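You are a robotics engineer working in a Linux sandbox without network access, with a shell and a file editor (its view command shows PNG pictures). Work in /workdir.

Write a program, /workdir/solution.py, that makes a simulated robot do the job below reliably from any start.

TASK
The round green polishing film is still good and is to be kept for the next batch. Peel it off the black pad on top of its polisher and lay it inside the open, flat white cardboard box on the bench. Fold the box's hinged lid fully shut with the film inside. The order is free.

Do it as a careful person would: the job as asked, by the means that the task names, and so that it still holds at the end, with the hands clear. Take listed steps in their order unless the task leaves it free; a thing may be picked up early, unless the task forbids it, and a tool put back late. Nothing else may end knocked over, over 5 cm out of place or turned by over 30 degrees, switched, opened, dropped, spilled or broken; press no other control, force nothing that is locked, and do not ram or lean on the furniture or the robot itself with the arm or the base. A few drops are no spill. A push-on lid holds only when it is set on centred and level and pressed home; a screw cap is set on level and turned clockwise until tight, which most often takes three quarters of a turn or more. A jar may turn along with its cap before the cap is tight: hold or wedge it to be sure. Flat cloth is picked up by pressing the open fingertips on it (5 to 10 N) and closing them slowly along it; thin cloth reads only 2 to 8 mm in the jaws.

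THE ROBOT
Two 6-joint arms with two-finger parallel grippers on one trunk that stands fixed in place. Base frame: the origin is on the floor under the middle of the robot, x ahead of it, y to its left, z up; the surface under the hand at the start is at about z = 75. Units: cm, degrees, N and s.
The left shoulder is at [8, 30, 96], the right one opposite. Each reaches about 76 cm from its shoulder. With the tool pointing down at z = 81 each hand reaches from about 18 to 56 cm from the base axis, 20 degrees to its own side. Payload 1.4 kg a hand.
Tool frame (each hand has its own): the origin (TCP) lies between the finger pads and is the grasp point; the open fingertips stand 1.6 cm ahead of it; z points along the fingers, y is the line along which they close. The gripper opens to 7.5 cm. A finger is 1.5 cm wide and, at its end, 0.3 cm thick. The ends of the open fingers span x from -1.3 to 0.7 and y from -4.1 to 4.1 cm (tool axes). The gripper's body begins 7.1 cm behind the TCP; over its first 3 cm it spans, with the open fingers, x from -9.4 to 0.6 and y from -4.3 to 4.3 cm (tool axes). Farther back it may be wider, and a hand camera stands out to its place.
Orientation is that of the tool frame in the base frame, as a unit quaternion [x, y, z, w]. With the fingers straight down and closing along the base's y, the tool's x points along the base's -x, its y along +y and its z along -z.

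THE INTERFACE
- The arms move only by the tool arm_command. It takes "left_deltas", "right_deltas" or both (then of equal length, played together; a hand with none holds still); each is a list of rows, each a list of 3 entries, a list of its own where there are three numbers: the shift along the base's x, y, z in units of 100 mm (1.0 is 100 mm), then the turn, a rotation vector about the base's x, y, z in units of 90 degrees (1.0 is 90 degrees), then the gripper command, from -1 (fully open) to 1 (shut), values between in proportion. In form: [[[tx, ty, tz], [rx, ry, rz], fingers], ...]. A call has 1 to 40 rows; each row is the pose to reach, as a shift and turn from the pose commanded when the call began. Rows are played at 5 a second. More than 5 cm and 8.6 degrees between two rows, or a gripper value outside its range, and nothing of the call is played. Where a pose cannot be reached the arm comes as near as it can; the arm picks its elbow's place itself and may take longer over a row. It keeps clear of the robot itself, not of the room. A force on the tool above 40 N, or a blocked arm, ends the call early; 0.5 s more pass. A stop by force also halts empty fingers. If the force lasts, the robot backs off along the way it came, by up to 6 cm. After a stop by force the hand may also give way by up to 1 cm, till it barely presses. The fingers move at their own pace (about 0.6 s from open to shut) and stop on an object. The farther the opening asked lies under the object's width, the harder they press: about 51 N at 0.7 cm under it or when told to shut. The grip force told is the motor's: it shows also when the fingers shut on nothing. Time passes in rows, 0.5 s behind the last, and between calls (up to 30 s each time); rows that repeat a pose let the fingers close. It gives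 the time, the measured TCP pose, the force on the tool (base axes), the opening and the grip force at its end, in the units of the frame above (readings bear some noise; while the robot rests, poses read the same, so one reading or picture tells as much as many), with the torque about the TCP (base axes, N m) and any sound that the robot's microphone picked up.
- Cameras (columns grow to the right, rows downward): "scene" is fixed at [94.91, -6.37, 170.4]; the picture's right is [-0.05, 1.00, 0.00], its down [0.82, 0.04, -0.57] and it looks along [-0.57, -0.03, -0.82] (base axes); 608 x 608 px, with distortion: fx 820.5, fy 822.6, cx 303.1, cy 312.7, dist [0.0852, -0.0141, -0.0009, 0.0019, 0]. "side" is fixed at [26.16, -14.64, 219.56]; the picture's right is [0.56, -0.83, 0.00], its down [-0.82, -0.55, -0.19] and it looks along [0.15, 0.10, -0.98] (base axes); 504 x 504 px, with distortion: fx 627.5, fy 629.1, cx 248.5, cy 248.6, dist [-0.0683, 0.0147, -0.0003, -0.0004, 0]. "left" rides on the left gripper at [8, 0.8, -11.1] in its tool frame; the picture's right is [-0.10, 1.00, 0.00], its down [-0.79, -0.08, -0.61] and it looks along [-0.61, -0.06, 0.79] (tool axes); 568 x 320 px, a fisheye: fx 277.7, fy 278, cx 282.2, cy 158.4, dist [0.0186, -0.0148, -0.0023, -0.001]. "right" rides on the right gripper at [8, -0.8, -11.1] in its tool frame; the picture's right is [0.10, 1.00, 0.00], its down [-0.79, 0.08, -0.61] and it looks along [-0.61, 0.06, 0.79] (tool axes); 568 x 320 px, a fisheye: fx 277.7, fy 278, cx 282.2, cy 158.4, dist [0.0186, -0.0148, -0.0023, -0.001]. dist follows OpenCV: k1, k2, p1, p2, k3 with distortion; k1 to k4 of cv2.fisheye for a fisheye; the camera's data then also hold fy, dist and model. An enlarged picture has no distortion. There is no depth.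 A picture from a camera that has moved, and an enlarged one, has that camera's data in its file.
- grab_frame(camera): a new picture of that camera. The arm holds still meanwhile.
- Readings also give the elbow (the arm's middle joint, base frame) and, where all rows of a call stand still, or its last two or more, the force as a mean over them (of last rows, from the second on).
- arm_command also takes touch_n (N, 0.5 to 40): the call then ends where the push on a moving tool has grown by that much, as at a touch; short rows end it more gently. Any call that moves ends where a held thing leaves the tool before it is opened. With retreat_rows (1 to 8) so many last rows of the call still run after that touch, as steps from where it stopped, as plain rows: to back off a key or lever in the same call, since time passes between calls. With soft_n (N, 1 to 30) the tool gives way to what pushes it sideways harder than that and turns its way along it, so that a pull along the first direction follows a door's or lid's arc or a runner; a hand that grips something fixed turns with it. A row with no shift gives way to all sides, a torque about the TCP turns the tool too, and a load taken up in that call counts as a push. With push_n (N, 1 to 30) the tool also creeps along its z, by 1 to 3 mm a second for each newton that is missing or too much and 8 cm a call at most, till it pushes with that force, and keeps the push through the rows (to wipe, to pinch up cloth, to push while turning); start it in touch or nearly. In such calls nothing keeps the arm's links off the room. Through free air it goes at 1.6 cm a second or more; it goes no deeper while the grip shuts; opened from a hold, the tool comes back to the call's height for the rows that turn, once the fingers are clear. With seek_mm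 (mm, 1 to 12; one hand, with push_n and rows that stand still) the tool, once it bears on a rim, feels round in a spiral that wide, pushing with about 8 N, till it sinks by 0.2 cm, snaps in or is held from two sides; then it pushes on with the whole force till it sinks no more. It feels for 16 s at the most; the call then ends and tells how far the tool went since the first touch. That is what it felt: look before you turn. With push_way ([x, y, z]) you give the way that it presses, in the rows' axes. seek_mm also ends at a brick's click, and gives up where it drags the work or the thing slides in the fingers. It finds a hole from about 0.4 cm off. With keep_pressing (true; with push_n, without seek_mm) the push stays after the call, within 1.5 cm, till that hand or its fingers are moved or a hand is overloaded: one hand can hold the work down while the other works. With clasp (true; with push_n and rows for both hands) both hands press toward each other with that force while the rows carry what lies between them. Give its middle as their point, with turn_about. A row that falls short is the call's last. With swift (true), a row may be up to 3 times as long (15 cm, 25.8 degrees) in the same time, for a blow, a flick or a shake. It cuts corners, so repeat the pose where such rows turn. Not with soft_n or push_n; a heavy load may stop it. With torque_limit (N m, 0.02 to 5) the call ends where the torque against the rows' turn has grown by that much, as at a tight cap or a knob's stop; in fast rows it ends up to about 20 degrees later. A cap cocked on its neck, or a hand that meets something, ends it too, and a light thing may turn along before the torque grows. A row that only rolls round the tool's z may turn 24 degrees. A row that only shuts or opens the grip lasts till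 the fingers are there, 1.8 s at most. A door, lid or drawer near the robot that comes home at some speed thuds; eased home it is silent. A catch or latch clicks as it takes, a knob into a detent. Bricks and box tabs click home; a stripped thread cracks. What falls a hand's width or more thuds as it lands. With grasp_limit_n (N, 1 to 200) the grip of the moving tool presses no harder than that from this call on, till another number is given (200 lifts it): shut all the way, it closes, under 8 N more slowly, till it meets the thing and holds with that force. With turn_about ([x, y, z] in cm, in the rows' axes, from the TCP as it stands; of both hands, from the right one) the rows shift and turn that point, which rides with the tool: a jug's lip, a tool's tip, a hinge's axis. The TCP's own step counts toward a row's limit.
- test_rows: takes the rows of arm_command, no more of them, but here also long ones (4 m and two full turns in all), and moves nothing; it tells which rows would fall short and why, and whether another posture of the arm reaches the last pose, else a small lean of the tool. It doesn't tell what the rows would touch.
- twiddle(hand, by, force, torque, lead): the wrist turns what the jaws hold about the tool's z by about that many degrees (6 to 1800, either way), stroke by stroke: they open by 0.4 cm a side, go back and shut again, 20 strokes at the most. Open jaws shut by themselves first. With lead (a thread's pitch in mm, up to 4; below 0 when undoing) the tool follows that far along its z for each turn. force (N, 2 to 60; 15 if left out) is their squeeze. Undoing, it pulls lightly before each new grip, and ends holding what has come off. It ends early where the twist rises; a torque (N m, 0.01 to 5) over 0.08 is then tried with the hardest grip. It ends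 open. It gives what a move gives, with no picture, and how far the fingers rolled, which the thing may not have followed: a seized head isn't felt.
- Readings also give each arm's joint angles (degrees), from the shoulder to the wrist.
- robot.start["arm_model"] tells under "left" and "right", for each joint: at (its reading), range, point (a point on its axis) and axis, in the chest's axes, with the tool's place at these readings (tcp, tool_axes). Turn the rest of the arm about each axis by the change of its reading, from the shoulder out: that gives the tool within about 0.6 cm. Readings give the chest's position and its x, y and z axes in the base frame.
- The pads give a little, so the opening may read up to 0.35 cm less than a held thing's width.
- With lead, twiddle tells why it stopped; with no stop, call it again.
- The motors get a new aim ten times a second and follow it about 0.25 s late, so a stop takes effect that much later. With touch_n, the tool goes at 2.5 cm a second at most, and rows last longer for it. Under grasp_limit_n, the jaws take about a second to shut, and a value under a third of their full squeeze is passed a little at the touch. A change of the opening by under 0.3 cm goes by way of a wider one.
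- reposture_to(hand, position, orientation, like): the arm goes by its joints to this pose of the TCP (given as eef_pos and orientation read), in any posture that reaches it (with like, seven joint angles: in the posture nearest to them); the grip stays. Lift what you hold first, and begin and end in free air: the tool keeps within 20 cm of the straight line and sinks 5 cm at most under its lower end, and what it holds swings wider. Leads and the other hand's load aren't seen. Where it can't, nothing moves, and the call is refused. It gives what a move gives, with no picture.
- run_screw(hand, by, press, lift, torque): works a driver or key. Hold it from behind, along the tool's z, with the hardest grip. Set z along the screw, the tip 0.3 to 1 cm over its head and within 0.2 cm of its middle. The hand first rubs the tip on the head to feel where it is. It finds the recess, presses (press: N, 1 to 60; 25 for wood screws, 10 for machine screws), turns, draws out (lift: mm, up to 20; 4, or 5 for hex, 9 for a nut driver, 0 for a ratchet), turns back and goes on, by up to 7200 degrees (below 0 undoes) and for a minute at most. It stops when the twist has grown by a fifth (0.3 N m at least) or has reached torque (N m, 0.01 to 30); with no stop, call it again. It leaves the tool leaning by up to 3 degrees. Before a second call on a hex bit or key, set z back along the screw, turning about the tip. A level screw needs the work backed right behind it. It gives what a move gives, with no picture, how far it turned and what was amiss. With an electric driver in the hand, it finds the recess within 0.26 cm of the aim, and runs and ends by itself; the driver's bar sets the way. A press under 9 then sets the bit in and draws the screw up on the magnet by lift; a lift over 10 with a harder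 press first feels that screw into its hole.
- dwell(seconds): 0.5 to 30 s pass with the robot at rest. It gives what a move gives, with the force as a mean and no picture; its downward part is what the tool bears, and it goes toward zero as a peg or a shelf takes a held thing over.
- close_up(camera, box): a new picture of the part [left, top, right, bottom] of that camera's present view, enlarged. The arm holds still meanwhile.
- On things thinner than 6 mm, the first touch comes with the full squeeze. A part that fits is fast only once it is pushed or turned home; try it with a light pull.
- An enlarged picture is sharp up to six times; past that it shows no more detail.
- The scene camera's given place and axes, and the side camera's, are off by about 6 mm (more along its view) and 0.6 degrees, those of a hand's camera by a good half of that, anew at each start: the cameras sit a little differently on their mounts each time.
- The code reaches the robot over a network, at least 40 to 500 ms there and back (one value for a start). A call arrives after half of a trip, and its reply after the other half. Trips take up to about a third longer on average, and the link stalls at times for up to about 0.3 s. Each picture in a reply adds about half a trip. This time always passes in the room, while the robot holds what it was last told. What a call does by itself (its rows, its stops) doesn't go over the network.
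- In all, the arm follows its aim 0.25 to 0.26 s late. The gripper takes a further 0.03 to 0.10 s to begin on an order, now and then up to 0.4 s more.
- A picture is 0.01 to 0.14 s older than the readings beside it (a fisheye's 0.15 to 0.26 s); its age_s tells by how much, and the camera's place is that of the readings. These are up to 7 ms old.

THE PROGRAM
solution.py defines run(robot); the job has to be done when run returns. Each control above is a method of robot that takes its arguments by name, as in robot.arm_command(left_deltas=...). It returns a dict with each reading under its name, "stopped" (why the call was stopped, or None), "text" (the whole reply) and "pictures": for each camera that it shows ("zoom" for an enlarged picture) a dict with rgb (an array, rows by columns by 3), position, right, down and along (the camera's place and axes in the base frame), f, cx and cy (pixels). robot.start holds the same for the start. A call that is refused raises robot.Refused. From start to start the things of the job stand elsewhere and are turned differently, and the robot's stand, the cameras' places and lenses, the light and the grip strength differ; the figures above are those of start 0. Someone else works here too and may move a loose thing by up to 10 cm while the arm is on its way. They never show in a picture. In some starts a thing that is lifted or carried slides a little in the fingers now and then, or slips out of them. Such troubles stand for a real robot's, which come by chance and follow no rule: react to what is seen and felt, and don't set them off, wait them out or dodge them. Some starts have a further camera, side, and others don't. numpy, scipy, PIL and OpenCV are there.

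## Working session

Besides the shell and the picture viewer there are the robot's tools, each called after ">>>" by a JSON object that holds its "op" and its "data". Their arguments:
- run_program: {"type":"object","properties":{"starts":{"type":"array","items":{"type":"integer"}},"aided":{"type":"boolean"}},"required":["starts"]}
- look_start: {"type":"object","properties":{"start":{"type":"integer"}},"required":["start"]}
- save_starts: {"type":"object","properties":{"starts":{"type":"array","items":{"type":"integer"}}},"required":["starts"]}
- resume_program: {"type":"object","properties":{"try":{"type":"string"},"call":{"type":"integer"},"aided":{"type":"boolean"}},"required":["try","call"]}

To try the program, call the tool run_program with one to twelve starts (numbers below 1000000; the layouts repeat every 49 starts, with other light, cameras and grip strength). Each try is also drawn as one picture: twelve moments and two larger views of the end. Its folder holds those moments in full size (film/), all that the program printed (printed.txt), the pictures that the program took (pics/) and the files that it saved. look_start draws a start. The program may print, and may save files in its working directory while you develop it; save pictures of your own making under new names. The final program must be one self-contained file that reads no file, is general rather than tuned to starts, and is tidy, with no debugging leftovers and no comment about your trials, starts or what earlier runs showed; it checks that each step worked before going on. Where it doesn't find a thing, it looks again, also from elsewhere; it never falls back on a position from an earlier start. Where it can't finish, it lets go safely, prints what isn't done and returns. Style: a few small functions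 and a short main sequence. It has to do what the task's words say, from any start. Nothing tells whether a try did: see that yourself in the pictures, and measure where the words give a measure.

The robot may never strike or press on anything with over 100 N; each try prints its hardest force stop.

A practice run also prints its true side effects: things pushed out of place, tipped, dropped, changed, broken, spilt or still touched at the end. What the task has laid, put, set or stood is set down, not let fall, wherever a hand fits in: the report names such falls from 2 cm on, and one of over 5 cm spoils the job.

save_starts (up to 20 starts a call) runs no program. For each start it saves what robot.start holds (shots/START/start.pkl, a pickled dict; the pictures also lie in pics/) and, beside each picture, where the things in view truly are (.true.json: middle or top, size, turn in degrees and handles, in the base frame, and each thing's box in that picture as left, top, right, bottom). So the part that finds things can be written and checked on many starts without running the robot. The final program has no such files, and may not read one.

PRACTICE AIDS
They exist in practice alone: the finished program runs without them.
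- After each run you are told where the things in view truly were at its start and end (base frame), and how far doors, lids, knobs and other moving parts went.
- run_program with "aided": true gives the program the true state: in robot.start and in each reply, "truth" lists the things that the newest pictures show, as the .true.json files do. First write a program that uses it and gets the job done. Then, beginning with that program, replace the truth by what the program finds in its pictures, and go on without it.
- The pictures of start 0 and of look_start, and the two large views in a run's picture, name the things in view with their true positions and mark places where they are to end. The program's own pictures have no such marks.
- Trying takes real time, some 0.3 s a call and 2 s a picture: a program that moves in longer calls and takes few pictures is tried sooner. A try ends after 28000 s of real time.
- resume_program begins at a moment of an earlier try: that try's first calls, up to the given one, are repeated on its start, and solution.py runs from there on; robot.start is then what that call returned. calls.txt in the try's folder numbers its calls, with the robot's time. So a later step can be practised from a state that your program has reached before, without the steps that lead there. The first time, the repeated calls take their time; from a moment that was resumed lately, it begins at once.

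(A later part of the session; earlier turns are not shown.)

```bash
cd /workdir/dev/p; ls -la; cat build.sh; wc -l a_head.py b_see.py c_plan.py d_arm.py e_steps.py
```

```text
total 216
drwxr-xr-x 2 agent agent  4096 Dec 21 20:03 .
drwxr-xr-x 3 agent agent  4096 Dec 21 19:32 ..
-rw-r--r-- 1 agent agent  2708 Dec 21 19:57 a_head.py
-rw-r--r-- 1 agent agent  8764 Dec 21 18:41 b_see.py
-rwxr-xr-x 1 agent agent   196 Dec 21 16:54 build.sh
-rw-r--r-- 1 agent agent  4850 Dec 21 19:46 c_plan.py
-rw-r--r-- 1 agent agent  5330 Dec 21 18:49 d_arm.py
-rw-r--r-- 1 agent agent 16161 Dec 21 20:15 e_steps.py
-rwxr-xr-x 1 agent agent   646 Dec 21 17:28 res.sh
-rw-r--r-- 1 agent agent  1536 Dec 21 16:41 t_box.py
-rw-r--r-- 1 agent agent  1106 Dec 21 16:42 t_box2.py
-rw-r--r-- 1 agent agent  1792 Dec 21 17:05 t_cal.py
-rw-r--r-- 1 agent agent  1551 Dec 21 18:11 t_fold.py
-rw-r--r-- 1 agent agent  1217 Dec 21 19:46 t_fold2.py
-rw-r--r-- 1 agent agent  1141 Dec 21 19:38 t_fold3.py
-rw-r--r-- 1 agent agent  1082 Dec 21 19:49 t_fold4.py
-rw-r--r-- 1 agent agent  1297 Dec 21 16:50 t_lid.py
-rw-r--r-- 1 agent agent  1234 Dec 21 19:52 t_off.py
-rw-r--r-- 1 agent agent   794 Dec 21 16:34 t_place.py
-rw-r--r-- 1 agent agent  1261 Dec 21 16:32 t_plan.py
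-rw-r--r-- 1 agent agent  1042 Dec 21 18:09 t_plan2.py
-rw-r--r-- 1 agent agent   888 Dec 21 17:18 t_prof.py
-rw-r--r-- 1 agent agent   653 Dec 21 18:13 t_rest.py
-rw-r--r-- 1 agent agent   843 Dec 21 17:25 t_ring.py
-rw-r--r-- 1 agent agent   602 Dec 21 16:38 t_scene.py
-rw-r--r-- 1 agent agent   557 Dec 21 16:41 t_scene2.py
-rw-r--r-- 1 agent agent  1523 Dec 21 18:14 t_shut.py
-rw-r--r-- 1 agent agent  2516 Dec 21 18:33 t_sight.py
-rw-r--r-- 1 agent agent  2096 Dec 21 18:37 t_sight2.py
-rw-r--r-- 1 agent agent  4252 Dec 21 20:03 t_sim.py
-rw-r--r-- 1 agent agent  1643 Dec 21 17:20 t_tip.py
-rw-r--r-- 1 agent agent  1344 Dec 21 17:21 t_tip2.py
-rw-r--r-- 1 agent agent  1173 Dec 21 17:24 t_tip3.py
-rw-r--r-- 1 agent agent   864 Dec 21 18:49 t_wd.py
-rw-r--r-- 1 agent agent  2603 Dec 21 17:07 t_x.py
-rw-r--r-- 1 agent agent  2029 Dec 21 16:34 x_data.py
-rw-r--r-- 1 agent agent   106 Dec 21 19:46 x_f2.py
-rw-r--r-- 1 agent agent   745 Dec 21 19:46 x_f3.py
-rw-r--r-- 1 agent agent  1668 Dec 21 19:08 x_fold.py
-rw-r--r-- 1 agent agent   219 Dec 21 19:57 x_nudge.py
-rw-r--r-- 1 agent agent   846 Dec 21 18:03 x_osc.py
-rw-r--r-- 1 agent agent  1165 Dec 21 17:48 x_stroke.py
-rw-r--r-- 1 agent agent  5589 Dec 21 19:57 z_dbg.py
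-rw-r--r-- 1 agent agent     9 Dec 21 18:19 z_opt.py
-rw-r--r-- 1 agent agent  1898 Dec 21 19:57 z_res.py
#!/bin/bash
cd /workdir/dev/p; cat a_head.py b_see.py c_plan.py d_arm.py e_steps.py $@ > /workdir/solution.py; python3 -c "exec(open('/workdir/solution.py').read())" && wc -l /workdir/solution.py
   83 a_head.py
  169 b_see.py
  106 c_plan.py
  122 d_arm.py
  383 e_steps.py
  863 total
```

```bash
cd /workdir/dev/p; cat a_head.py b_see.py
```

```text
"""Take the green film off its polisher, lay it in its box and fold the lid shut.

The film lies flush on its pad, so a fingertip first slides its edge out over
the rim. The jaws pinch that edge, lift the film off and roll it down into the
box. A fingertip then swings the lid shut. Units are cm and degrees.
"""
from contextlib import suppress
from itertools import product

import cv2
import numpy as np
from scipy import ndimage
from scipy.optimize import least_squares
from scipy.spatial.transform import Rotation as Rot

UP = np.array([0.0, 0.0, 1.0])
BENCH_Z = 75.0
FILM_R = 6.35
PLATE = np.array([-0.7, -0.3, -3.4])     # middle of the polisher's top plate from its pad
PLATE_HALF, POST_OFF = 11.9, 9.4
RIM_HALF, RIM_HIGH, FLOOR = 6.9, 1.4, 0.4
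SLACK = 0.5                              # how far off its middle the box holds the film flat
HINGE = np.array([7.0, 0.0, 1.5])        # box frame: on the bench, x toward the hinge
LID_HALF, LID_OPEN = 7.05, 125.0
TIP = np.array([0.0, 0.0, 1.6])          # fingertips in the tool frame
FINGER = np.array([[0.85, 2.27, -6.2], [0.84, 2.25, -5.45],      # a shut finger's outline
                   [0.79, 0.65, -1.45], [0.75, 0.2, 1.3]])       # as the hand's camera sees it
FINGER_END = np.array([[-1.3, 0, 1.6], [0.7, 0, 1.6], [-2.2, 0, 0], [0.7, 0, 0]])
WRIST = np.array([4.42, 0.0, 16.6])      # TCP from the wrist's centre, tool axes
UPPER_ARM, FOREARM, WRIST_LINK = 26.4, 25.22, 7.41
JAWS_AJAR = 2.2
MOST_ROOM = 3.5                          # more room round the hand is of no use


class GiveUp(Exception):
    """A step could not be done."""


def turn(axes, angles):
    return Rot.from_euler(axes, angles, degrees=True)


def way(azimuth):
    return np.array([np.cos(np.radians(azimuth)), np.sin(np.radians(azimuth)), 0.0])


def bearing(vector):
    return np.degrees(np.arctan2(vector[1], vector[0]))


def tool(heading, tilt, roll):
    """Fingers down, then tilted toward a heading and rolled about their own axis."""
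    return turn('ZYZ', [heading, 180 - tilt, roll])


class Frame:
    """A place and an orientation."""

    def __init__(self, p, R):
        self.p, self.R = np.array(p, float), R

    def out(self, points):
        return self.p + self.R.apply(points)

    def into(self, points):
        return self.R.inv().apply(points - self.p)

    def carry(self, other):
        return Frame(self.out(other.p), self.R * other.R)

    def inverse(self):
        return Frame(self.into(np.zeros(3)), self.R.inv())

    def shifted(self, shift):
        return Frame(self.p + shift, self.R)

    @property
    def yaw(self):
        return bearing(self.R.apply([1, 0, 0]))


def level(p, yaw=0.0):
    return Frame(p, turn('z', yaw))


# ---------------------------------------------------------------- seeing

class View:
    """A picture that can be sampled at points of the room; what is not seen reads NaN."""

    def __init__(self, picture, hand_error=None):
        self.picture, self.eye = picture, np.array(picture['position'], float)
        self.axes = np.array([picture['right'], picture['down'], picture['along']])
        self.focal = np.array([picture['f'], picture.get('fy', picture['f'])])
        self.centre = np.array([picture['cx'], picture['cy']])
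        rgb = picture['rgb'].astype(np.float32)
        if hand_error:
            self.eye, self.axes = hand_error.out(self.eye), hand_error.R.apply(self.axes)
            rows, columns = np.indices(rgb.shape[:2])
            shut_fingers = (rows - self.centre[1] + 0.13 * self.focal[1]
                            > 1.34 * np.abs(columns - self.centre[0]))
            rgb[shut_fingers] = np.nan
        self.grey, self.blue = rgb.mean(axis=2), rgb[..., 2]
        self.green = rgb[..., 1] - (rgb[..., 0] + rgb[..., 2]) / 2

    def pixels(self, points):
        pic = self.picture
        seen = (points - self.eye) @ self.axes.T
        off = np.hypot(seen[..., 0], seen[..., 1]) + 1e-9
        angle, k = np.minimum(np.arctan2(off, seen[..., 2]), 1.3), pic.get('dist', [0, 0])
        if pic.get('model') == 'fisheye':
            radius = angle * np.polyval([k[3], k[2], k[1], k[0], 1], angle**2)
        else:
            radius = np.tan(angle) * np.polyval([k[1], k[0], 1], np.minimum(np.tan(angle)**2, 1))
        return seen[..., :2] * (radius / off)[..., None] * self.focal + self.centre

    def sample(self, image, points):
        u, v = np.moveaxis(self.pixels(points), -1, 0)
        return ndimage.map_coordinates(image, [v, u], order=1, cval=np.nan)


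def grid(frame, half, step):
    """Points of a square in the frame's plane, indexed [x, y]."""
    ticks = np.arange(-half, half + step / 2, step)
    flat = np.array(np.meshgrid(ticks, ticks, [0.0], indexing='ij')).reshape(3, -1).T
    return frame.out(flat).reshape(len(ticks), len(ticks), 3)


def find_disc(view, middle, span, heights):
    """Where a level green disc of the film's size stands out most, and by how much."""
    radii = np.linalg.norm(grid(level([0, 0, 0]), 8, 0.5), axis=2)
    disc, ring = (radii < FILM_R) * 1.0, ((radii > FILM_R) & (radii < 8)) * 1.0
    found = []
    for z in heights:
        points = grid(level([middle[0], middle[1], z]), span + 8, 0.5)
        green = view.sample(view.green, points)
        inside, around = (
            cv2.filter2D(np.nan_to_num(green), -1, area)
            / np.maximum(cv2.filter2D(np.isfinite(green) * 1.0, -1, area), 0.6 * area.sum())
            for area in (disc, ring))
        score, points = (inside - np.maximum(around, 0))[16:-16, 16:-16], points[16:-16, 16:-16]
        best = np.unravel_index(score.argmax(), score.shape)
        found.append((score[best], level(points[best])))
    return max(found, key=lambda item: item[0])


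def find_squares(view, middle, span, half, yaws, slack):
    """Level squares near `middle` whose sides lie on straight edges, the clearest first."""
    step, found = 0.2, []
    side, rim = int(round(half / step)), int(round(half / step)) + 5
    for yaw in yaws:
        points = grid(level(middle, yaw), span + rim * step, step)
        top, score = np.log(view.sample(view.grey, points) + 30), 0
        for axis in (0, 1):
            slope = np.tanh(np.nan_to_num(np.gradient(top, axis=axis)) / 0.03)
            lines = np.abs(ndimage.uniform_filter1d(slope, int(1.8 * side), axis=1 - axis))
            lines = np.sqrt(ndimage.maximum_filter1d(lines, int(2 * slack / step) + 1, axis=axis))
            lines = ndimage.uniform_filter1d(lines, 5, axis=axis)
            score = score + np.roll(lines, side, axis) + np.roll(lines, -side, axis)
        score, points = score[rim:-rim, rim:-rim], points[rim:-rim, rim:-rim]
        best = np.unravel_index(score.argmax(), score.shape)
        found.append((score[best], level(points[best], yaw)))
    return [frame for _, frame in sorted(found, key=lambda item: -item[0])]


def edge_table(image, pixels, along, ridge):
    """How clearly the image steps down, or shows a thin bright line, across each outline point."""
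    across = along[:, ::-1] * [-1, 1] / np.linalg.norm(along, axis=1)[:, None]
    patch = (pixels[:, None, None] + np.arange(-40, 40.1, 0.25)[:, None, None] * across[:, None, None]
             + np.linspace(-1, 1, 5)[:, None] * along[:, None, None])
    profile = ndimage.map_coordinates(image, [patch[..., 1], patch[..., 0]], order=1, cval=np.nan)
    profile = ndimage.gaussian_filter1d(profile.mean(axis=2), 2, axis=1)
    if ridge:
        outer, inner = (np.maximum(profile - np.roll(profile, shift, axis=1), 0) for shift in (-12, 12))
        strength = np.nan_to_num(np.sqrt(inner * (outer + 0.1 * inner)))
    else:
        strength = np.nan_to_num(np.maximum(np.roll(profile, 4, 1) - np.roll(profile, -4, 1), 0))
    strength[:, :12] = strength[:, -12:] = 0
    return across, strength / (strength + 15)


def fit_outline(view, image, frame, points, tangents, doubt, ridge):
    """Shift and turn a frame, by about `doubt` cm, until its outline lies on the image's edges.

    Also gives how clearly each point of the outline was seen, from 0 to 1.
    """
    random, x = np.random.default_rng(0), np.zeros(6)
    spread, index = np.array([1, 1, 1, 2.5, 2.5, 2.5]) * doubt, np.arange(len(points))

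    def placed(x):
        return Frame(frame.p + x[:3], Rot.from_rotvec(x[3:], degrees=True) * frame.R)

    for widest in (1.0, 0.2):
        pixels = view.pixels(placed(x).out(points))
        along = view.pixels(placed(x).out(points + tangents)) - pixels
        across, table = edge_table(image, pixels, along, ridge)
        slopes = np.array([((view.pixels(placed(x + 0.01 * unit).out(points)) - pixels) * across).sum(1)
                           for unit in np.eye(6)]) * 100 * table.any(axis=1)
        crowd = np.zeros((1, 6))
        for blur in np.geomspace(widest * 20, 0.2, 12):
            stiffness = slopes @ slopes.T / (len(points) * blur**2) + np.diag(1 / spread**2)
            trials = random.multivariate_normal(np.zeros(6), np.linalg.inv(stiffness) / 3, 4000)
            crowd = np.vstack([crowd, crowd[random.integers(len(crowd), size=4000)] + trials])
            cells = np.clip(np.rint(4 * crowd @ slopes).astype(int) + 160, 0, 320)
            clear = ndimage.maximum_filter1d(table, 1 + 2 * int(blur), axis=1)[index, cells]
            order = np.argsort(0.004 * (((x + crowd) / spread)**2).sum(1) - clear.mean(1))
            crowd = crowd[order[:100]]
        x = x + crowd[0]
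    return placed(x), clear[order[0]]


def fit_film(view, frame, doubt):
    normals = np.array([way(azimuth) for azimuth in range(0, 360, 6)])
    return fit_outline(view, view.green + 0.2 * view.grey, frame, FILM_R * normals,
                       np.cross(UP, normals) * 0.3, doubt, False)


def square(half, high):
    """Points and tangents round a level square."""
    normals = np.repeat([way(azimuth) for azimuth in range(0, 360, 90)], 12, axis=0)
    tangents = np.cross(UP, normals)
    return half * normals + high * UP + np.tile(np.linspace(-6, 6, 12), 4)[:, None] * tangents, tangents / 2


def fit_box(view, frame):
    return fit_outline(view, view.grey, frame, *square(RIM_HALF, RIM_HIGH), 1.5, True)


def fit_shut_lid(view, frame):
    return fit_outline(view, view.blue, frame, *square(LID_HALF, 0), 1.5, False)


def fit_fingers(views, hand):
    """Where the shut fingers appear in the tool frame; they alone are dark in all the views."""
    corners = np.vstack([FINGER, FINGER[::-1] * [1, -1, 1]])
    points = np.linspace(corners[:-1], corners[1:], 19)[1::2].reshape(-1, 3)
    tangents = np.tile(np.diff(corners, axis=0), (9, 1))
    tangents *= 0.1 / np.linalg.norm(tangents, axis=1)[:, None]
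    eye, brightest = hand.into(views[-1].eye), np.max([view.grey for view in views], axis=0)
    frame, clear = fit_outline(views[-1], -brightest, Frame(views[-1].eye, hand.R), points - eye,
                               tangents, 0.3, False)
    return hand.inverse().carry(Frame(frame.out(-eye), frame.R)), clear


def lid_vote(view, box):
    """1 if plain light card stands up at this box's hinge, -1 if not, 0 if that is hidden."""
    lid = lid_frame(box, LID_OPEN)
    grey = view.sample(cv2.GaussianBlur(view.grey, (0, 0), 1.5),
                       grid(Frame(lid.out([5, 0, 0]), lid.R), 4, 0.25))
    rough = np.abs(grey - ndimage.convolve(grey, np.ones((7, 7)) / 49, mode='nearest'))
    card = (rough < 0.9) & (grey > 0.6 * np.nanpercentile(view.grey, 90))
    return np.mean((2.0 * card - 1) * np.isfinite(rough))
```

```bash
cd /workdir/dev/p; cat c_plan.py d_arm.py
```

```text
# ---------------------------------------------------------------- planning

def joints(side, pose):
    """Swing, shoulder, elbow, wrist, sway and roll (radians) that put the tool at a pose."""
    wrist = pose.out(-WRIST) - [6, 30 * side, 96]
    swing = np.arctan2(wrist[1], wrist[0])
    pitch, sway, roll = (Rot.from_euler('z', -swing) * pose.R).as_euler('YXZ')
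    pitch %= 2 * np.pi
    out = np.hypot(*wrist[:2]) - 2 - WRIST_LINK * np.sin(pitch)
    high = wrist[2] - WRIST_LINK * np.cos(pitch)
    elbow = np.arccos(np.clip((out**2 + high**2 - UPPER_ARM**2 - FOREARM**2)
                              / (2 * UPPER_ARM * FOREARM), -1, 1))
    shoulder = np.arctan2(high, out) + np.angle(UPPER_ARM + FOREARM * np.exp(1j * elbow))
    return np.array([swing, shoulder, elbow, pitch + shoulder - elbow, sway, roll])


def links(side, q):
    """Where the elbow, the forearm's end and the wrist's centre are."""
    ends = np.cumsum([2 + UPPER_ARM * np.exp(1j * q[1]), FOREARM * np.exp(1j * (q[1] - q[2])),
                      WRIST_LINK * 1j * np.exp(-1j * (q[3] - q[1] + q[2]))])
    return [6, 30 * side, 96] + np.outer(ends.real, way(np.degrees(q[0]))) + np.outer(ends.imag, UP)


def tool_pose(side, q):
    R = Rot.from_euler('z', q[0]) * Rot.from_euler('YXZ', [q[3] - q[1] + q[2], q[4], q[5]])
    return Frame(links(side, q)[2] + R.apply(WRIST), R)


def spare_reach(q):
    """How far the joints are from their limits and the elbow from straight, as a length."""
    elbow, wrist, sway, roll = np.degrees(q[2:])
    angle = min(160 - elbow, 88 - abs(wrist - 103.8), 88 - abs(sway), 118 - abs(roll))
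    return min(angle / 4, (elbow - 20) / 6)


def hand_points(opening):
    """Points on the hand's outline in the tool frame, without the fingertips."""
    parts = [((-9.4, 0.6), (-4.3, 4.3), (-9.5, -7.1)), ((-7.3, -1.5), (-2.9, 2.9), (-22, -10)),
             ((7.2, 10.2), (-2.1, 2.1), (-13.4, -10.4)), ((-1.5, 7.2), (-1, 1), (-12.7, -11.5))]
    for z, back, thick in ((-2, 3.3, 1.6), (-4, 4.6, 2.3), (-5.5, 8.3, 2.6)):
        parts.append(((-back, 0.6), (-opening / 2 - thick, opening / 2 + thick), (z, z)))
    return np.array([point for part in parts for point in product(
        *(np.linspace(a, b, int(np.ceil((b - a) / 2.5)) + 1) for a, b in part))])


def obstacles(pad):
    """Blocks (frame, middle, half sizes) round the polisher, what stands by it and the robot's plate."""
    blocks = [((0, 0, -12), (12, 12, 12)), ((0, 0, -16), (14.8, 12, 8.5)),
              ((0, 0, -18.5), (17.6, 12, 5)), ((0, 0, -15.5), (17.5, 40, 8)),
              ((-20.1, -31.3, -18.5), (6.5, 8, 5)), ((0, 48.9, -3.2), (13, 13, 12)),
              ((0, 0, -24), (80, 80, 1))]
    for x, y in product((-1, 1), repeat=2):
        corner = np.array([x, y, 0])
        blocks += [(corner * POST_OFF + 4.4 * UP, (1.4, 1.4, 4.4)),
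                   (corner * (POST_OFF - 1.2) + 4.2 * UP, (1, 1, 0.5)),
                   (corner * (POST_OFF + 2) + 6.2 * UP, (2.6, 2.6, 1.2))]
    return [(level([0, 0, 82]), 0, (15, 45, 3.5))] + [(pad, PLATE + at, half) for at, half in blocks]


def lid_frame(box, angle):
    """Origin on the hinge, x along the lid, z out of its inner face."""
    return Frame(box.out(HINGE), box.R * turn('y', 180 + angle))


def lid_blocks(box):
    """Blocks round the open lid and its tab."""
    lid = lid_frame(box, LID_OPEN)
    return [(lid, (7.1, 0, 0), (7.1, 7, 0.1)), (lid, (14.6, 0, 0), (0.6, 1.5, 0.1))]


def clearance(points, blocks):
    least = np.inf
    for frame, middle, half in blocks:
        over = np.abs(frame.into(points) - middle) - half
        gaps = np.linalg.norm(np.maximum(over, 0), axis=1) + np.minimum(over.max(axis=1), 0)
        least = min(least, gaps.min())
    return least


def cramp(room):
    return 6 / np.clip(room, 0.1, MOST_ROOM)


def cheapest(arm, options, blocks, opening=0.0):
    """Cost and poses of the (penalty, poses) option that best keeps off joint limits and blocks."""
    hand, least, best = hand_points(opening), 25.0, None
    for penalty, poses in sorted(options, key=lambda option: option[0]):
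        if penalty + cramp(MOST_ROOM) >= least:
            break
        postures = [joints(arm.side, pose) for pose in poses]
        room = min(spare_reach(q - arm.offsets) for q in postures)
        if penalty + cramp(room) < least:
            forearms = [np.linspace(*links(arm.side, q)[:2], 8) - 3.5 * UP for q in postures]
            room = min(room, clearance(np.vstack([pose.out(hand) for pose in poses] + forearms), blocks))
            if penalty + cramp(room) < least:
                least, best = penalty + cramp(room), poses
    return least, best


def choose(arm, options, blocks, opening=0.0):
    _, poses = cheapest(arm, options, blocks, opening)
    if poses is None:
        raise GiveUp('there is no room for the hand')
    return poses


# ---------------------------------------------------------------- moving

class Arm:
    """One arm. Its joints read some degrees off; `offsets` is learnt from what its camera sees."""

    def __init__(self, robot, side):
        self.robot, self.side, self.name = robot, side, 'left' if side > 0 else 'right'
        self.base, self.opening = np.array([6.0, 30 * side, 0]), 7.5
        self.offsets, self.sightings, self.mount = np.zeros(6), [], level([0, 0, 0])
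        self.read(robot.start)
        self.sent = self.reading

    def read(self, reply):
        self.reading = Frame(reply[self.name + '_eef_pos'],
                             Rot.from_quat(reply[self.name + '_orientation']))
        self.width = reply[self.name + '_width']

    def corrected(self, pose, sign=1):
        return tool_pose(self.side, joints(self.side, pose) + sign * self.offsets)

    @property
    def pose(self):
        return self.corrected(self.reading)

    @property
    def aim(self):
        return self.corrected(self.sent)

    @property
    def holds(self):
        return self.opening == 0 and self.width > 0.07

    def radial(self, point):
        return bearing(point - self.base)

    def play(self, poses):
        for first in range(0, len(poses), 40):
            part = [self.corrected(pose, -1) for pose in poses[first:first + 40]]
            rows = [[((pose.p - self.sent.p) / 10).tolist(),
                     ((pose.R * self.sent.R.inv()).as_rotvec(degrees=True) / 90).tolist(),
                     1 - self.opening / 3.75] for pose in part]
            reply = self.robot.arm_command(**{self.name + '_deltas': rows})
            self.read(reply)
            cut_short = reply['stopped'] or 'out of reach' in reply['text']
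            self.sent = self.reading if cut_short else part[-1]
            if reply['stopped']:
                raise GiveUp(reply['stopped'])

    def move(self, *goals, step=1.0):
        """Straight lines through the goals, `step` cm a row."""
        poses, start = [], self.aim
        for goal in goals:
            shift, spin = goal.p - start.p, (goal.R * start.R.inv()).as_rotvec()
            count = int(max(np.linalg.norm(shift) / step, np.linalg.norm(spin) / 0.1)) + 1
            poses += [Frame(start.p + t * shift, Rot.from_rotvec(t * spin) * start.R)
                      for t in np.linspace(0, 1, count + 1)[1:]]
            start = goal
        self.play(poses)

    def swing(self, goal):
        """A long move that keeps every joint between its two end values."""
        start, end = joints(self.side, self.aim), joints(self.side, goal)
        count = int(np.linalg.norm((end - start) / [0.04, 0.04, 0.05, 0.07, 0.07, 0.1])) + 1
        self.play([tool_pose(self.side, start + t * (end - start))
                   for t in np.linspace(0, 1, count + 1)[1:]])

    def settle(self, goal):
        """Lead the aim on until the soft joints bring the hand to the goal; gives the miss."""
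        self.move(goal, step=0.5)
        for _ in range(3):
            miss = goal.p - self.pose.p
            if np.linalg.norm(miss) < 0.15 or np.linalg.norm(self.aim.p + miss - goal.p) > 1.5:
                break
            self.move(Frame(self.aim.p + miss, goal.R * self.pose.R.inv() * self.aim.R), step=0.5)
        return np.linalg.norm(goal.p - self.pose.p)

    def press(self, lead):
        """Come down until something holds the hand `lead` cm above its aim."""
        for _ in range(6):
            short = lead - (self.pose.p[2] - self.aim.p[2])
            if short < 0.15:
                return
            self.move(self.aim.shifted(-short * UP), step=0.3)

    def grip(self, opening):
        self.opening = opening
        self.play([self.aim] * 5)

    def picture(self):
        return self.robot.grab_frame(camera=self.name)['pictures'][self.name]

    def view(self, points=None):
        """What the hand's camera sees, enlarged to the given points if any."""
        error = self.pose.carry(self.mount).carry(self.reading.inverse())
        view = View(self.picture(), error)
        if points is None:
            return view
        pixels, size = view.pixels(points).reshape(-1, 2), np.array(view.grey.shape[::-1])
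        box = [*np.clip(pixels.min(0), 0, size - 40), *np.clip(pixels.max(0), 40, size)]
        reply = self.robot.close_up(camera=self.name, box=[int(edge) for edge in box])
        return View(reply['pictures']['zoom'], error)

    def learn(self, seen, place, doubts):
        """Refit the offsets so that all things seen lie level and at their known places.

        `doubts` are those of x, y, z and the tilt. Gives the thing just seen as it then appears.
        """
        local = self.pose.inverse().carry(seen)
        self.sightings.append((joints(self.side, self.reading), local, place, doubts))

        def misses(offsets):
            found = [np.degrees(offsets) / 3]
            for q, local, place, doubts in self.sightings:
                thing = tool_pose(self.side, q + offsets).carry(local)
                found += [(thing.p - place) / doubts[:3], np.degrees(thing.R.apply(UP)[:2]) / doubts[3]]
            return np.concatenate(found)

        self.offsets = least_squares(misses, self.offsets, loss='soft_l1', f_scale=2).x
        seen = self.pose.carry(local)
        return level(seen.p, seen.yaw)
```

```bash
cd /workdir/dev/p; cat e_steps.py; cat z_dbg.py z_opt.py
```

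```text
# ---------------------------------------------------------------- finding

def rest(arm):
    arm.swing(Frame(arm.base + 18 * way(5 * arm.side) + 105 * UP, tool(5 * arm.side, 25, 0)))


def withdraw(arm):
    """Leave the start pose, which may be close to things: up, then back and inward."""
    arm.move(Frame(arm.aim.p + [-1.5, 0, 5], tool(0, 10, 0)))
    arm.opening = 0
    arm.move(Frame([24, 22 * arm.side, 102], tool(0, 15, 0)), step=2)
    rest(arm)


def look_out(arm, heading):
    """Go above everything on the bench, with the camera facing along the heading."""
    arm.swing(Frame(arm.base + 36 * way(heading) + 113 * UP, tool(heading, 62, 90 * arm.side)))


def look_down(arm, spot):
    reach = min(np.linalg.norm((spot - arm.base)[:2]) + 2, 45)
    heading = arm.radial(spot) + arm.side * np.degrees(9 / reach)
    arm.swing(Frame(arm.base + reach * way(heading) + 104 * UP, tool(heading, 38, 90 * arm.side)))


def overviews(robot, arms):
    for camera in ('scene', 'side'):
        if camera in robot.start['pictures']:
            yield View(robot.grab_frame(camera=camera)['pictures'][camera])
    for arm in arms:
        for inward in (15, 40):
            look_out(arm, -inward * arm.side)
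            yield arm.view()
        rest(arm)


def find_pad(robot, arms):
    """The middle of the pad under the green film, turned as its polisher is."""
    for view in overviews(robot, arms):
        score, disc = find_disc(view, [60, 0], 60, range(80, 121, 2))
        if score > 15:
            film = fit_film(view, disc, 1)[0].p
            plates = find_squares(view, level(film, bearing(film)).out(PLATE), 1.6, PLATE_HALF,
                                  bearing(film) + np.arange(-45, 45, 1.5), 0.5)
            return level(film, plates[0].yaw)
    raise GiveUp('the green film was not found')


def find_mount(arm):
    """Learn how the hand's camera sits on its mount."""
    views = [View(arm.picture())]
    for inward in (35, 15):
        look_out(arm, -inward * arm.side)
        views.append(View(arm.picture()))
    fingers, clear = fit_fingers(views, arm.reading)
    if clear.mean() > 0.5:
        arm.mount = fingers.inverse()


def sight_film(arm, near, span):
    """The film, measured in a close-up; it is to lie within `span` of `near`."""
    view = arm.view(grid(near, 8 + span / 2, 8 + span / 2))
    score, disc = find_disc(view, near.p, span, near.p[2] + np.linspace(-span, span, 13))
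    film, clear = fit_film(view, disc, span / 3)
    if score < 10 or clear.mean() < 0.3:
        raise GiveUp('the film is not on its pad')
    return film


def look_at_pad(arm, pad):
    heading = arm.radial(pad.p)
    arm.swing(Frame(pad.p - 17 * way(heading) + 12 * UP, tool(heading + 12 * arm.side, 62, 90 * arm.side)))
    return sight_film(arm, pad, 6)


def sight_box(arm, near, span):
    """The box, if it stands within `span` of `near`, and the close-up that shows it."""
    view = arm.view(grid(near, 8 + span, 8 + span))
    rims = find_squares(view, near.out(RIM_HIGH * UP), span, RIM_HALF, near.yaw + np.arange(-6, 7, 3), 0.6)
    box, clear = fit_box(view, rims[0].shifted(-RIM_HIGH * UP))
    return box if clear.mean() > 0.4 else None, view


def on_bench(arm, box):
    far = max(np.linalg.norm(box.p - arm.pose.p) / 15, 1)
    return arm.learn(box, BENCH_Z * UP, [np.inf, np.inf, 0.25 * far, 0.7 * far**2])


def find_box(arm, pad):
    """Look down on the bench before the polisher, from place to place, for the box and its lid."""
    for aside in (0, 10, -10, 20, -20):
        spot = pad.out([-29, aside * arm.side, 0]) * [1, 1, 0] + (BENCH_Z + RIM_HIGH) * UP
        look_down(arm, spot)
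        rims = find_squares(arm.view(), spot, 20, RIM_HALF, range(0, 90, 3), 0.6)
        box, view = sight_box(arm, rims[0].shifted(-RIM_HIGH * UP), 3)
        if box:
            turned = [Frame(box.p, box.R * turn('z', angle)) for angle in (0, 90, 180, 270)]
            votes = [lid_vote(view, box) for box in turned]
            if max(votes) > max(-0.1, sorted(votes)[-2] + 0.3):
                return on_bench(arm, turned[np.argmax(votes)])
    raise GiveUp('the open box was not found')


def calibrate(arm, pad):
    """Learn the arm's errors from the box and the film; gives the pad as this arm finds it."""
    find_mount(arm)
    find_box(arm, pad)
    look_out(arm, arm.radial(pad.p))
    return level(arm.learn(look_at_pad(arm, pad), pad.p, [0.9, 0.9, 0.9, 0.4]).p, pad.yaw)


# ---------------------------------------------------------------- peeling

def tip_at(point, R):
    return Frame(point - R.apply(TIP), R)


def plan_stroke(arm, pad):
    """Poses of a fingertip that comes down on the film and draws it outward between two posts."""
    options = []
    for face, aslant, skew, tilt, start in product((-90, 0, 90), (-15, 0, 15), range(-30, 31, 15),
                                                   (66, 72, 77, 82), (2, 3.3, 4.5)):
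        inward = way(pad.yaw + face + aslant)
        R = tool(bearing(inward) + skew, tilt, 0)
        touch = tip_at(pad.p - start * inward - R.apply([0.7, 0, 0]), R)
        options.append((abs(aslant) / 50 + abs(skew) / 60 + abs(tilt - 70) / 10 + (start - 2) / 3,
                        [touch.shifted(8 * UP - 7 * inward), touch.shifted(3 * UP - 2 * inward),
                         touch, touch.shifted((start - 7) * inward)]))
    return choose(arm, options, obstacles(pad))


def slide_film(arm, pad):
    """Stroke the film until its edge stands out far enough over the pad's rim; gives the film."""
    clear, near, touch, end = plan_stroke(arm, pad)
    length = np.linalg.norm(end.p - touch.p)
    outward, lead, slid = (end.p - touch.p) / length, 1.3, -np.inf
    for _ in range(10):
        film = look_at_pad(arm, pad)
        before, slid = slid, (film.p - pad.p) @ outward
        if slid > 3.2:
            return film
        if slid < before + 0.3:
            lead = min(lead + 0.3, 2.2)
        stroke = min(length, 5.3 - slid) * outward
        arm.swing(clear)
        arm.move(near, touch.shifted(1.5 * UP))
        arm.move(touch.shifted(0.3 * UP), step=0.3)
        arm.press(lead)
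        arm.move(arm.aim.shifted(stroke), step=0.3)
        arm.move(touch.shifted(stroke - 0.8 * outward + 3 * UP), step=0.5)
        arm.move(clear)
    raise GiveUp('the film does not slide on its pad')


def plan_pinch(arm, pad, film):
    """Poses that bring the open jaws over and under the edge that stands out."""
    inward, options = bearing(pad.p - film.p), []
    for skew, tilt, roll in product(range(-30, 31, 15), (66, 72, 78), (90, -90)):
        ahead = way(inward + skew)
        pinch = tip_at(film.p - 4.9 * ahead + 0.15 * UP, tool(inward + skew, tilt, roll * arm.side))
        options.append((abs(skew) / 30 + abs(tilt - 72) / 12 + (roll < 0),
                        [pinch.shifted(up * UP - back * ahead)
                         for up, back in ((10, 8), (4, 4.5), (0, 3), (0, 0))]))
    return choose(arm, options, obstacles(pad), JAWS_AJAR)


def peel_film(arm, pad):
    """Pinch the film's edge and lift it off; gives where its middle lay, and that in the tool frame."""
    for _ in range(3):
        film = slide_film(arm, pad)
        clear, near, before, pinch = plan_pinch(arm, pad, film)
        arm.swing(clear)
        arm.move(near)
        shift = sight_film(arm, level(film.p), 2).p - film.p
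        arm.opening = JAWS_AJAR
        arm.settle(before.shifted(shift))
        if arm.settle(pinch.shifted(shift)) > 0.6:
            arm.move(before.shifted(shift))
        arm.grip(0)
        held = arm.pose.into(film.p + shift)
        arm.move(arm.aim.shifted(4 * UP), step=0.5)
        arm.move(clear)
        if arm.holds:
            return film.p + shift, held
    raise GiveUp('the film could not be pinched')


# ---------------------------------------------------------------- laying

def plan_lay(arm, held, place, blocks):
    """Poses, in the frame of the place, that land the film's free edge and unroll it from there."""
    free = np.linalg.norm(held[1:]) - TIP[2] + FILM_R
    chord, rolled, options = free - 0.7, 90 * np.sign(joints(arm.side, arm.aim)[5]), []
    for heading, tilt, roll in product(range(0, 360, 15), range(0, 71, 10), (90, -90)):
        slope, R = np.radians(90 - tilt), tool(heading, tilt, roll)
        stages = [(4.8 - chord * np.cos(slope), chord * np.sin(slope) + up) for up in (8, 2, 0)]
        stages += [(6.7 - free + radius * (slope - np.sin(slope)), max(radius * (1 - np.cos(slope)), 1.6))
                   for radius in (chord / slope, 3.5)]
        poses = [tip_at(along * way(heading) + (FLOOR + high) * UP - R.apply([held[0], 0, 0]), R)
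                 for along, high in stages]
        options.append((abs(tilt - 40) / 25 + abs((heading + 45) % 90 - 45) / 60 + 1.5 * (roll != rolled),
                        [place.carry(pose) for pose in poses]))
    return [place.inverse().carry(pose) for pose in choose(arm, options, blocks, JAWS_AJAR)]


def let_go(arm, clear):
    arm.grip(JAWS_AJAR)
    arm.move(arm.aim.shifted(arm.aim.R.apply(-3.5 * UP)), step=0.4)
    arm.move(clear)
    arm.grip(0)


def lay_film(arm, pad, held):
    """Unroll the film into the box, which is sighted anew at each stage; gives the box."""
    look_out(arm, arm.radial(pad.p))
    box, may_have_moved = find_box(arm, pad), True
    for _ in range(4):
        above, *path = plan_lay(arm, held, box, obstacles(pad) + lid_blocks(box))
        arm.swing(box.carry(above))
        for pose in path:
            arm.settle(box.carry(pose))
            if not arm.holds:
                raise GiveUp('the film slipped out of the fingers')
            seen, _ = sight_box(arm, box, 3)
            if seen:
                box = on_bench(arm, seen)
            elif may_have_moved:
                break
        else:
            arm.settle(box.carry(path[-1]))
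            let_go(arm, box.carry(path[0]))
            return box
        arm.move(box.carry(above))
        before, box = box, find_box(arm, pad)
        may_have_moved = np.linalg.norm(box.p - before.p) > 2
    raise GiveUp('the box could not be kept in sight')


def put_back(arm, pad, held, spot):
    place = level(spot - FLOOR * UP, bearing(pad.p - spot))
    above, *path = [place.carry(pose) for pose in plan_lay(arm, held, place, obstacles(pad))]
    arm.move(arm.pose.shifted(6 * UP))
    look_out(arm, arm.radial(pad.p))
    arm.swing(above)
    arm.move(*path, step=0.5)
    let_go(arm, above)


def film_offset(view, box):
    """Where the film's middle lies in the box."""
    score, disc = find_disc(view, box.p, 8, [box.p[2] + FLOOR])
    if score < 15:
        raise GiveUp('the film is not seen in the box')
    return box.into(fit_film(view, Frame(disc.p, box.R), 0.5)[0].p) * [1, 1, 0]


def draw_film(arm, spot, shift):
    """Set a fingertip on the film at a spot and draw it along."""
    above = arm.aim
    arm.move(tip_at(spot + 1.5 * UP, above.R))
    arm.move(arm.aim.shifted(-1.5 * UP), step=0.3)
    arm.press(1.2)
    goal = arm.pose.p + shift
    for _ in range(3):
        arm.move(arm.aim.shifted((goal - arm.pose.p) * [1, 1, 0]), step=0.2)
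    arm.move(arm.pose.shifted(2 * UP), step=0.5)
    arm.move(above)


def centre_film(arm, pad, held, box):
    """See that the film lies within the walls, and draw it there if it does not; gives the box."""
    for _ in range(5):
        seen, view = sight_box(arm, box, 3)
        if not seen:
            box = find_box(arm, pad)
            arm.swing(box.carry(plan_lay(arm, held, box, obstacles(pad) + lid_blocks(box))[0]))
            continue
        offset, box = film_offset(view, seen), on_bench(arm, seen)
        if np.abs(offset).max() < SLACK:
            return box
        draw_film(arm, box.out(offset / 2 + FLOOR * UP), -box.R.apply(offset))
    raise GiveUp('the film does not lie flat in the box')


# ---------------------------------------------------------------- folding

def fold_options(arm, pad, box):
    """Ways for a fingertip to get behind the lid, swing it over, and lead it down by its middle.

    The finger must be rising steeply when it meets the lid, or it pushes the light box along.
    """
    hand, lid, blocks = np.vstack([hand_points(0), FINGER_END]), lid_blocks(box), obstacles(pad)
    options, best_lean = [], tool(box.yaw + 180, 25, 0).apply(UP)
    for (behind, low), aside in product(((9.7, 8.9), (11.5, 7), (13.5, 5.5)), (0, -5, 5)):
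        arc = [*product((118, 105, 92, 79, 66, 53, 66), [aside]), *product(range(66, 0, -13), [0])]
        tips = [box.out(HINGE + [behind, aside, low])]
        tips += [lid_frame(box, angle).out([12.6, y, 0]) for angle, y in arc]
        for heading, tilt, roll in product(range(0, 360, 30), (25, 35, 50), range(-90, 91, 45)):
            R = tool(box.yaw + heading, tilt, roll)
            poses, along = [Frame(p, R) for p in tips - R.apply(TIP)], R.apply(UP)
            entry = [poses[0].shifted(4 * UP - 9 * along), poses[0].shifted(-6 * along), poses[0]]
            room = min(clearance(np.vstack([pose.out(hand) for pose in entry]), lid),
                       clearance(poses[0].out(FINGER_END), blocks))
            penalty = 3 * np.linalg.norm(along - best_lean) + abs(aside) / 5 - abs(roll) / 90
            options.append((penalty + cramp(room), [*entry, *poses[1:], poses[-1].shifted(7 * UP)]))
    return options


def fold_lid(arm, pad, box):
    above, near, start, *arc, clear = choose(arm, fold_options(arm, pad, box), obstacles(pad))
    arm.swing(above)
    arm.move(near, start)
    arm.move(*arc, step=0.55)
    arm.press(1.5)
    arm.move(clear, step=0.5)


def lid_is_shut(arm, box):
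    """Whether the lid lies level at the height of the walls, with no green showing round it."""
    look_down(arm, box.p)
    view = arm.view(grid(box, 11, 11))
    tops = find_squares(view, box.out(RIM_HIGH * UP), 5, LID_HALF, box.yaw + np.arange(-15, 16, 3), 0.4)
    lid, clear = fit_shut_lid(view, tops[0])
    green = view.sample(view.green, grid(tops[0], 8, 0.25))
    return (clear.mean() > 0.5 and lid.R.apply(UP)[2] > np.cos(np.radians(4))
            and np.mean(green > np.nanmedian(green) + 20) < 0.005)


def follow_box(arm, pad, box):
    """The filled box as it now stands; the film in it makes up for walls that are hard to see."""
    seen, view = sight_box(arm, box, 5)
    if not seen:
        return find_box(arm, pad)
    offset = film_offset(view, seen)
    return on_bench(arm, seen.shifted(seen.R.apply(offset - np.clip(offset, -SLACK, SLACK))))


def shut_lid(arm, other, pad, box):
    """Fold the lid with whichever arm stands better for it, until it is seen to be shut."""
    arm.move(arm.aim.shifted(6 * UP))
    look_down(arm, box.p)
    own, others = (cheapest(each, fold_options(each, pad, box), obstacles(pad))[0] for each in (arm, other))
    if others + 1 < own:
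        rest(arm)
        arm = other
        find_mount(arm)
        look_down(arm, box.p)
    box = follow_box(arm, pad, box)
    for _ in range(3):
        fold_lid(arm, pad, box)
        if lid_is_shut(arm, box):
            return
        with suppress(GiveUp):                 # a lid that is partly shut hides the box
            box = follow_box(arm, pad, box)
    raise GiveUp('the lid does not stay shut')


def run(robot):
    arms = [Arm(robot, 1), Arm(robot, -1)]
    undone = 'the film is not in the box and the lid is not shut'
    try:
        for arm in arms:
            withdraw(arm)
        pad = find_pad(robot, arms)
        arm, other = arms if pad.p[1] > 0 else arms[::-1]
        pad = calibrate(arm, pad)
        spot, held = peel_film(arm, pad)
        try:
            box = lay_film(arm, pad, held)
        finally:
            if arm.holds:
                put_back(arm, pad, held, spot)
        box = centre_film(arm, pad, held, box)
        undone = 'the lid is not shut'
        shut_lid(arm, other, pad, box)
        print('Done: the film lies in the box and the lid is shut.')
    except (GiveUp, robot.Refused) as trouble:
        print(f'Not done: {undone} ({trouble}).')
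        with suppress(GiveUp, robot.Refused):
            for arm in arms:
                arm.move(arm.pose.shifted(5 * UP))


# ---- development hooks
import inspect, traceback
np.set_printoptions(precision=2,suppress=True,linewidth=200)
def log(*a):
    with open('log.txt','a') as f: print(*a,file=f)
TRUTH={}; NCALL=[0]
def tru():
    f,b,l=(TRUTH.get(n) for n in ('polishing film','lapping film box','film box lid'))
    s=''
    if f: s+=' film %s top %s'%(f['centre'],f['top_z'])
    if b: s+=' box %s yaw %s tilt %s'%(b['centre'],b['yaw'],b['tilt'])
    if l and b: s+=' hinge %.0f lid %s'%(bearing(np.array(l['pivot'])-b['centre']),l['now'])
    if f and l and b and f['centre'][2]<80: s+=' inbox %s'%level(b['centre'],bearing(np.array(l['pivot'])-b['centre'])).into(np.array(f['centre']))
    return s and 'TRUE'+s
def _hook(robot):
    for t in robot.start.get('truth',[]): TRUTH.setdefault(t['name'],t)
    for n in ('arm_command','grab_frame','close_up','dwell'):
        def wrap(fn,n):
            def f(**k):
                o=fn(**k); NCALL[0]+=1
                for t in o.get('truth',[]) or []:
                    if t['name'] in ('polishing film','lapping film box','film box lid'): TRUTH[t['name']]=t
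                if n=='arm_command':
                    extra=[l for l in o['text'].split('\n') if not l.startswith(('left_','right_','t:','chest','right joints','left joints','stopped','truth'))]
                    if extra or o['stopped']: log('   !!',o['stopped'],extra)
                return o
            return f
        setattr(robot,n,wrap(getattr(robot,n),n))
_read=Arm.read
def _r(s,o):
    _read(s,o); s.o=o
Arm.read=_r
_play=Arm.play
def _p(s,poses,**k):
    try: _play(s,poses,**k)
    finally:
        o=s.o; st=[f for f in inspect.stack()[1:] if f.function not in ('move','swing','grip','_p','play')]
        fr=st[1] if st[0].function in ('settle','press') else st[0]
        cl=min(clearance(p.out(hand_points(s.opening)),obstacles(PADS[-1])) for p in poses) if PADS else 9; el=min(np.degrees(joints(s.side,p)[2]-s.offsets[2]) for p in poses)
        log('#%d %s:%d%s'%(NCALL[0],fr.function,fr.lineno,'+'*(fr is not st[0])),s.name[0],'t',o['t'],'cmd',poses[-1].p,'lag',s.pose.p-poses[-1].p,'dR',(s.pose.R*poses[-1].R.inv()).as_rotvec(degrees=True).round(1),'w',s.width,'F',np.array(o[s.name+'_wrist_force']),'cl %.1f el %.0f'%(cl,el))
        if any(k in SRC(fr) for k in SHOTS): snap(s)
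Arm.play=_p
SHOTS=[]; PADS=[]
def SRC(fr): return (fr.code_context or [''])[0]
def snap(s):
    s.robot.grab_frame(camera=s.name); v=SCENE[0]; X=s.pose.out(TIP*2); u,w=v.pixels(X); Q=12*v.focal[0]/np.linalg.norm(X-v.eye)
    s.robot.close_up(camera='scene',box=[int(max(0,u-Q)),int(max(0,w-Q)),int(min(608,u+Q)),int(min(608,w+Q))]); log('      snap',tru())
SCENE=[]
def show(x):
    if isinstance(x,Frame): return '<%s yaw %.1f tilt %s>'%(x.p,x.yaw,np.degrees(x.R.apply(UP)[:2]).round(1))
    if isinstance(x,View): return 'view'
    if isinstance(x,tuple): return ' '.join(show(y) for y in x)
    if isinstance(x,np.ndarray) and x.size>8: return 'clear %.2f %s'%(x.mean(),x[:len(x)//4*4].reshape(4,-1).mean(1))
    if isinstance(x,(float,np.floating)): return '%.2f'%x
    return str(x)
STEPS=('slide_film','peel_film','lay_film','fold_lid','centre_film','find_box','shut_lid')
def fl(f): return [f.p.tolist(),f.R.as_quat().tolist()]
def unfl(x): return Frame(x[0],Rot.from_quat(x[1]))
def dump(name,a):
    import json; s=a[0]
    with open('states.txt','a') as f: print(json.dumps(dict(call=NCALL[0],name=name,side=s.side,opening=s.opening,offsets=s.offsets.tolist(),mount=fl(s.mount),sent=fl(s.sent),sightings=[[q.tolist(),fl(l),np.array(p).tolist(),[min(x,1e9) for x in d]] for q,l,p,d in s.sightings],args=[fl(x) if isinstance(x,Frame) else x.tolist() for x in a[1:] if isinstance(x,(Frame,np.ndarray))])),file=f)
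def undump(robot,d):
    s=Arm(robot,d['side']); s.opening=d['opening']; s.offsets=np.array(d['offsets']); s.mount=unfl(d['mount']); s.sent=unfl(d['sent'])
    s.sightings=[(np.array(q),unfl(l),np.array(p),dd) for q,l,p,dd in d['sightings']]; return s,[unfl(x) if len(x)==2 else np.array(x) for x in d['args']]
def _trace(name,truth=False):
    fn=globals()[name]
    def f(*a,**k):
        if a and isinstance(a[0],Arm) and name in STEPS: dump(name,a)
        r=fn(*a,**k); log('   #%d %s ->'%(NCALL[0],name),show(r),tru() if truth else '')
        if name in ('find_pad','calibrate'): PADS.append(r)
        return r
    globals()[name]=f
for _n in ('fit_box','fit_shut_lid','fit_film','lid_vote','find_disc','fit_fingers'): _trace(_n)
for _n in ('find_pad','find_box','slide_film','peel_film','lay_film','film_offset','follow_box','draw_film','fold_lid','sight_film','on_bench','lid_is_shut','centre_film','calibrate'):
    if _n in globals(): _trace(_n,True)
_learn=Arm.learn
def _l(s,*a):
    r=_learn(s,*a); log('   offsets',np.degrees(s.offsets).round(1)); return r
Arm.learn=_l
_choose=choose
def choose(arm,options,blocks,opening=0.0):
    r=_choose(arm,options,blocks,opening); pen=[o[0] for o in options if o[1] is r][0]
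    z=r[0].R.apply(UP)
    log('   choose pen %.2f reach %.1f clear %.1f heading %.0f tilt %.0f q %s'%(pen,min(spare_reach(joints(arm.side,p)-arm.offsets) for p in r),clearance(np.vstack([p.out(hand_points(opening)) for p in r]),blocks),bearing(z),np.degrees(np.arccos(-z[2])),np.degrees(joints(arm.side,r[0])).round()))
    return r
_run=run
def run(robot):
    _hook(robot); log(tru())
    if 'scene' in robot.start['pictures']: SCENE.append(View(robot.start['pictures']['scene']))
    try: _run(robot)
    except Exception: log(traceback.format_exc()); print(traceback.format_exc().strip().split('\n')[-1])
    log('END',tru())
SHOTS=[]
```

```bash
cd /workdir/dev/p; ./build.sh z_dbg.py z_opt.py; cat /workdir/dev/sum.py; ls /workdir/runs | tail -3
```

```text
958 /workdir/solution.py
import sys,re,glob,os
for d in sorted(glob.glob('/workdir/runs/%s*'%sys.argv[1])):
    if not os.path.exists(d+'/log.txt'): continue
    T=open(d+'/log.txt').read().split('\n'); P=open(d+'/printed.txt').read().strip()
    box=[re.search(r'box \[(.*?)\] yaw (\S+)',l) for l in T]; box=[(tuple(map(float,m[1].split(',')))[:2],m[2]) for m in box if m]
    fb=[float(re.search(r'clear (\S+)',l)[1]) for l in T if 'fit_box ->' in l]
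    strokes=sum('sight_film ->' in l for l in T); off=[re.search(r'> (\[[^\]]*\])( TRUE|$| $)',l) for l in T if 'film_offset ->' in l]
    lid=[re.search(r'tilt (\[.*?\])> clear (\S+)',l).groups() for l in T if 'fit_shut_lid ->' in l]
    ch=[re.search(r'pen (\S+) reach (\S+) clear (\S+) heading (\S+) tilt (\S+)',l) for l in T if 'choose' in l]
    end=[l for l in T if l.startswith('END')]; cl=[(float(m[2]),m[1]) for m in (re.search(r'#\d+ (\w+):.* cl (\S+) el',l) for l in T) if m]
    arms=''.join(dict.fromkeys(re.findall(r'(?:slide_film|fold_lid):\d+\+? ([lr])',' '.join(T))))
    print(d.split('/')[-1],arms,P[:60],'| sights',strokes,'boxclear',min(fb or [0]),len(fb),'off',[o and o[1] for o in off],'lid',lid,'cl',min(cl or [0]),'plans',['%s/%s/t%s'%(m[2],m[3],m[5]) for m in ch],'box',box and [box[0],box[-1]],end and re.sub(r'box \[.*hinge \S+','',end[0][9:]),'!!' if any('!!' in l and 'thud' not in l for l in T) else '')
031_start86
031_start90
031_start93
```

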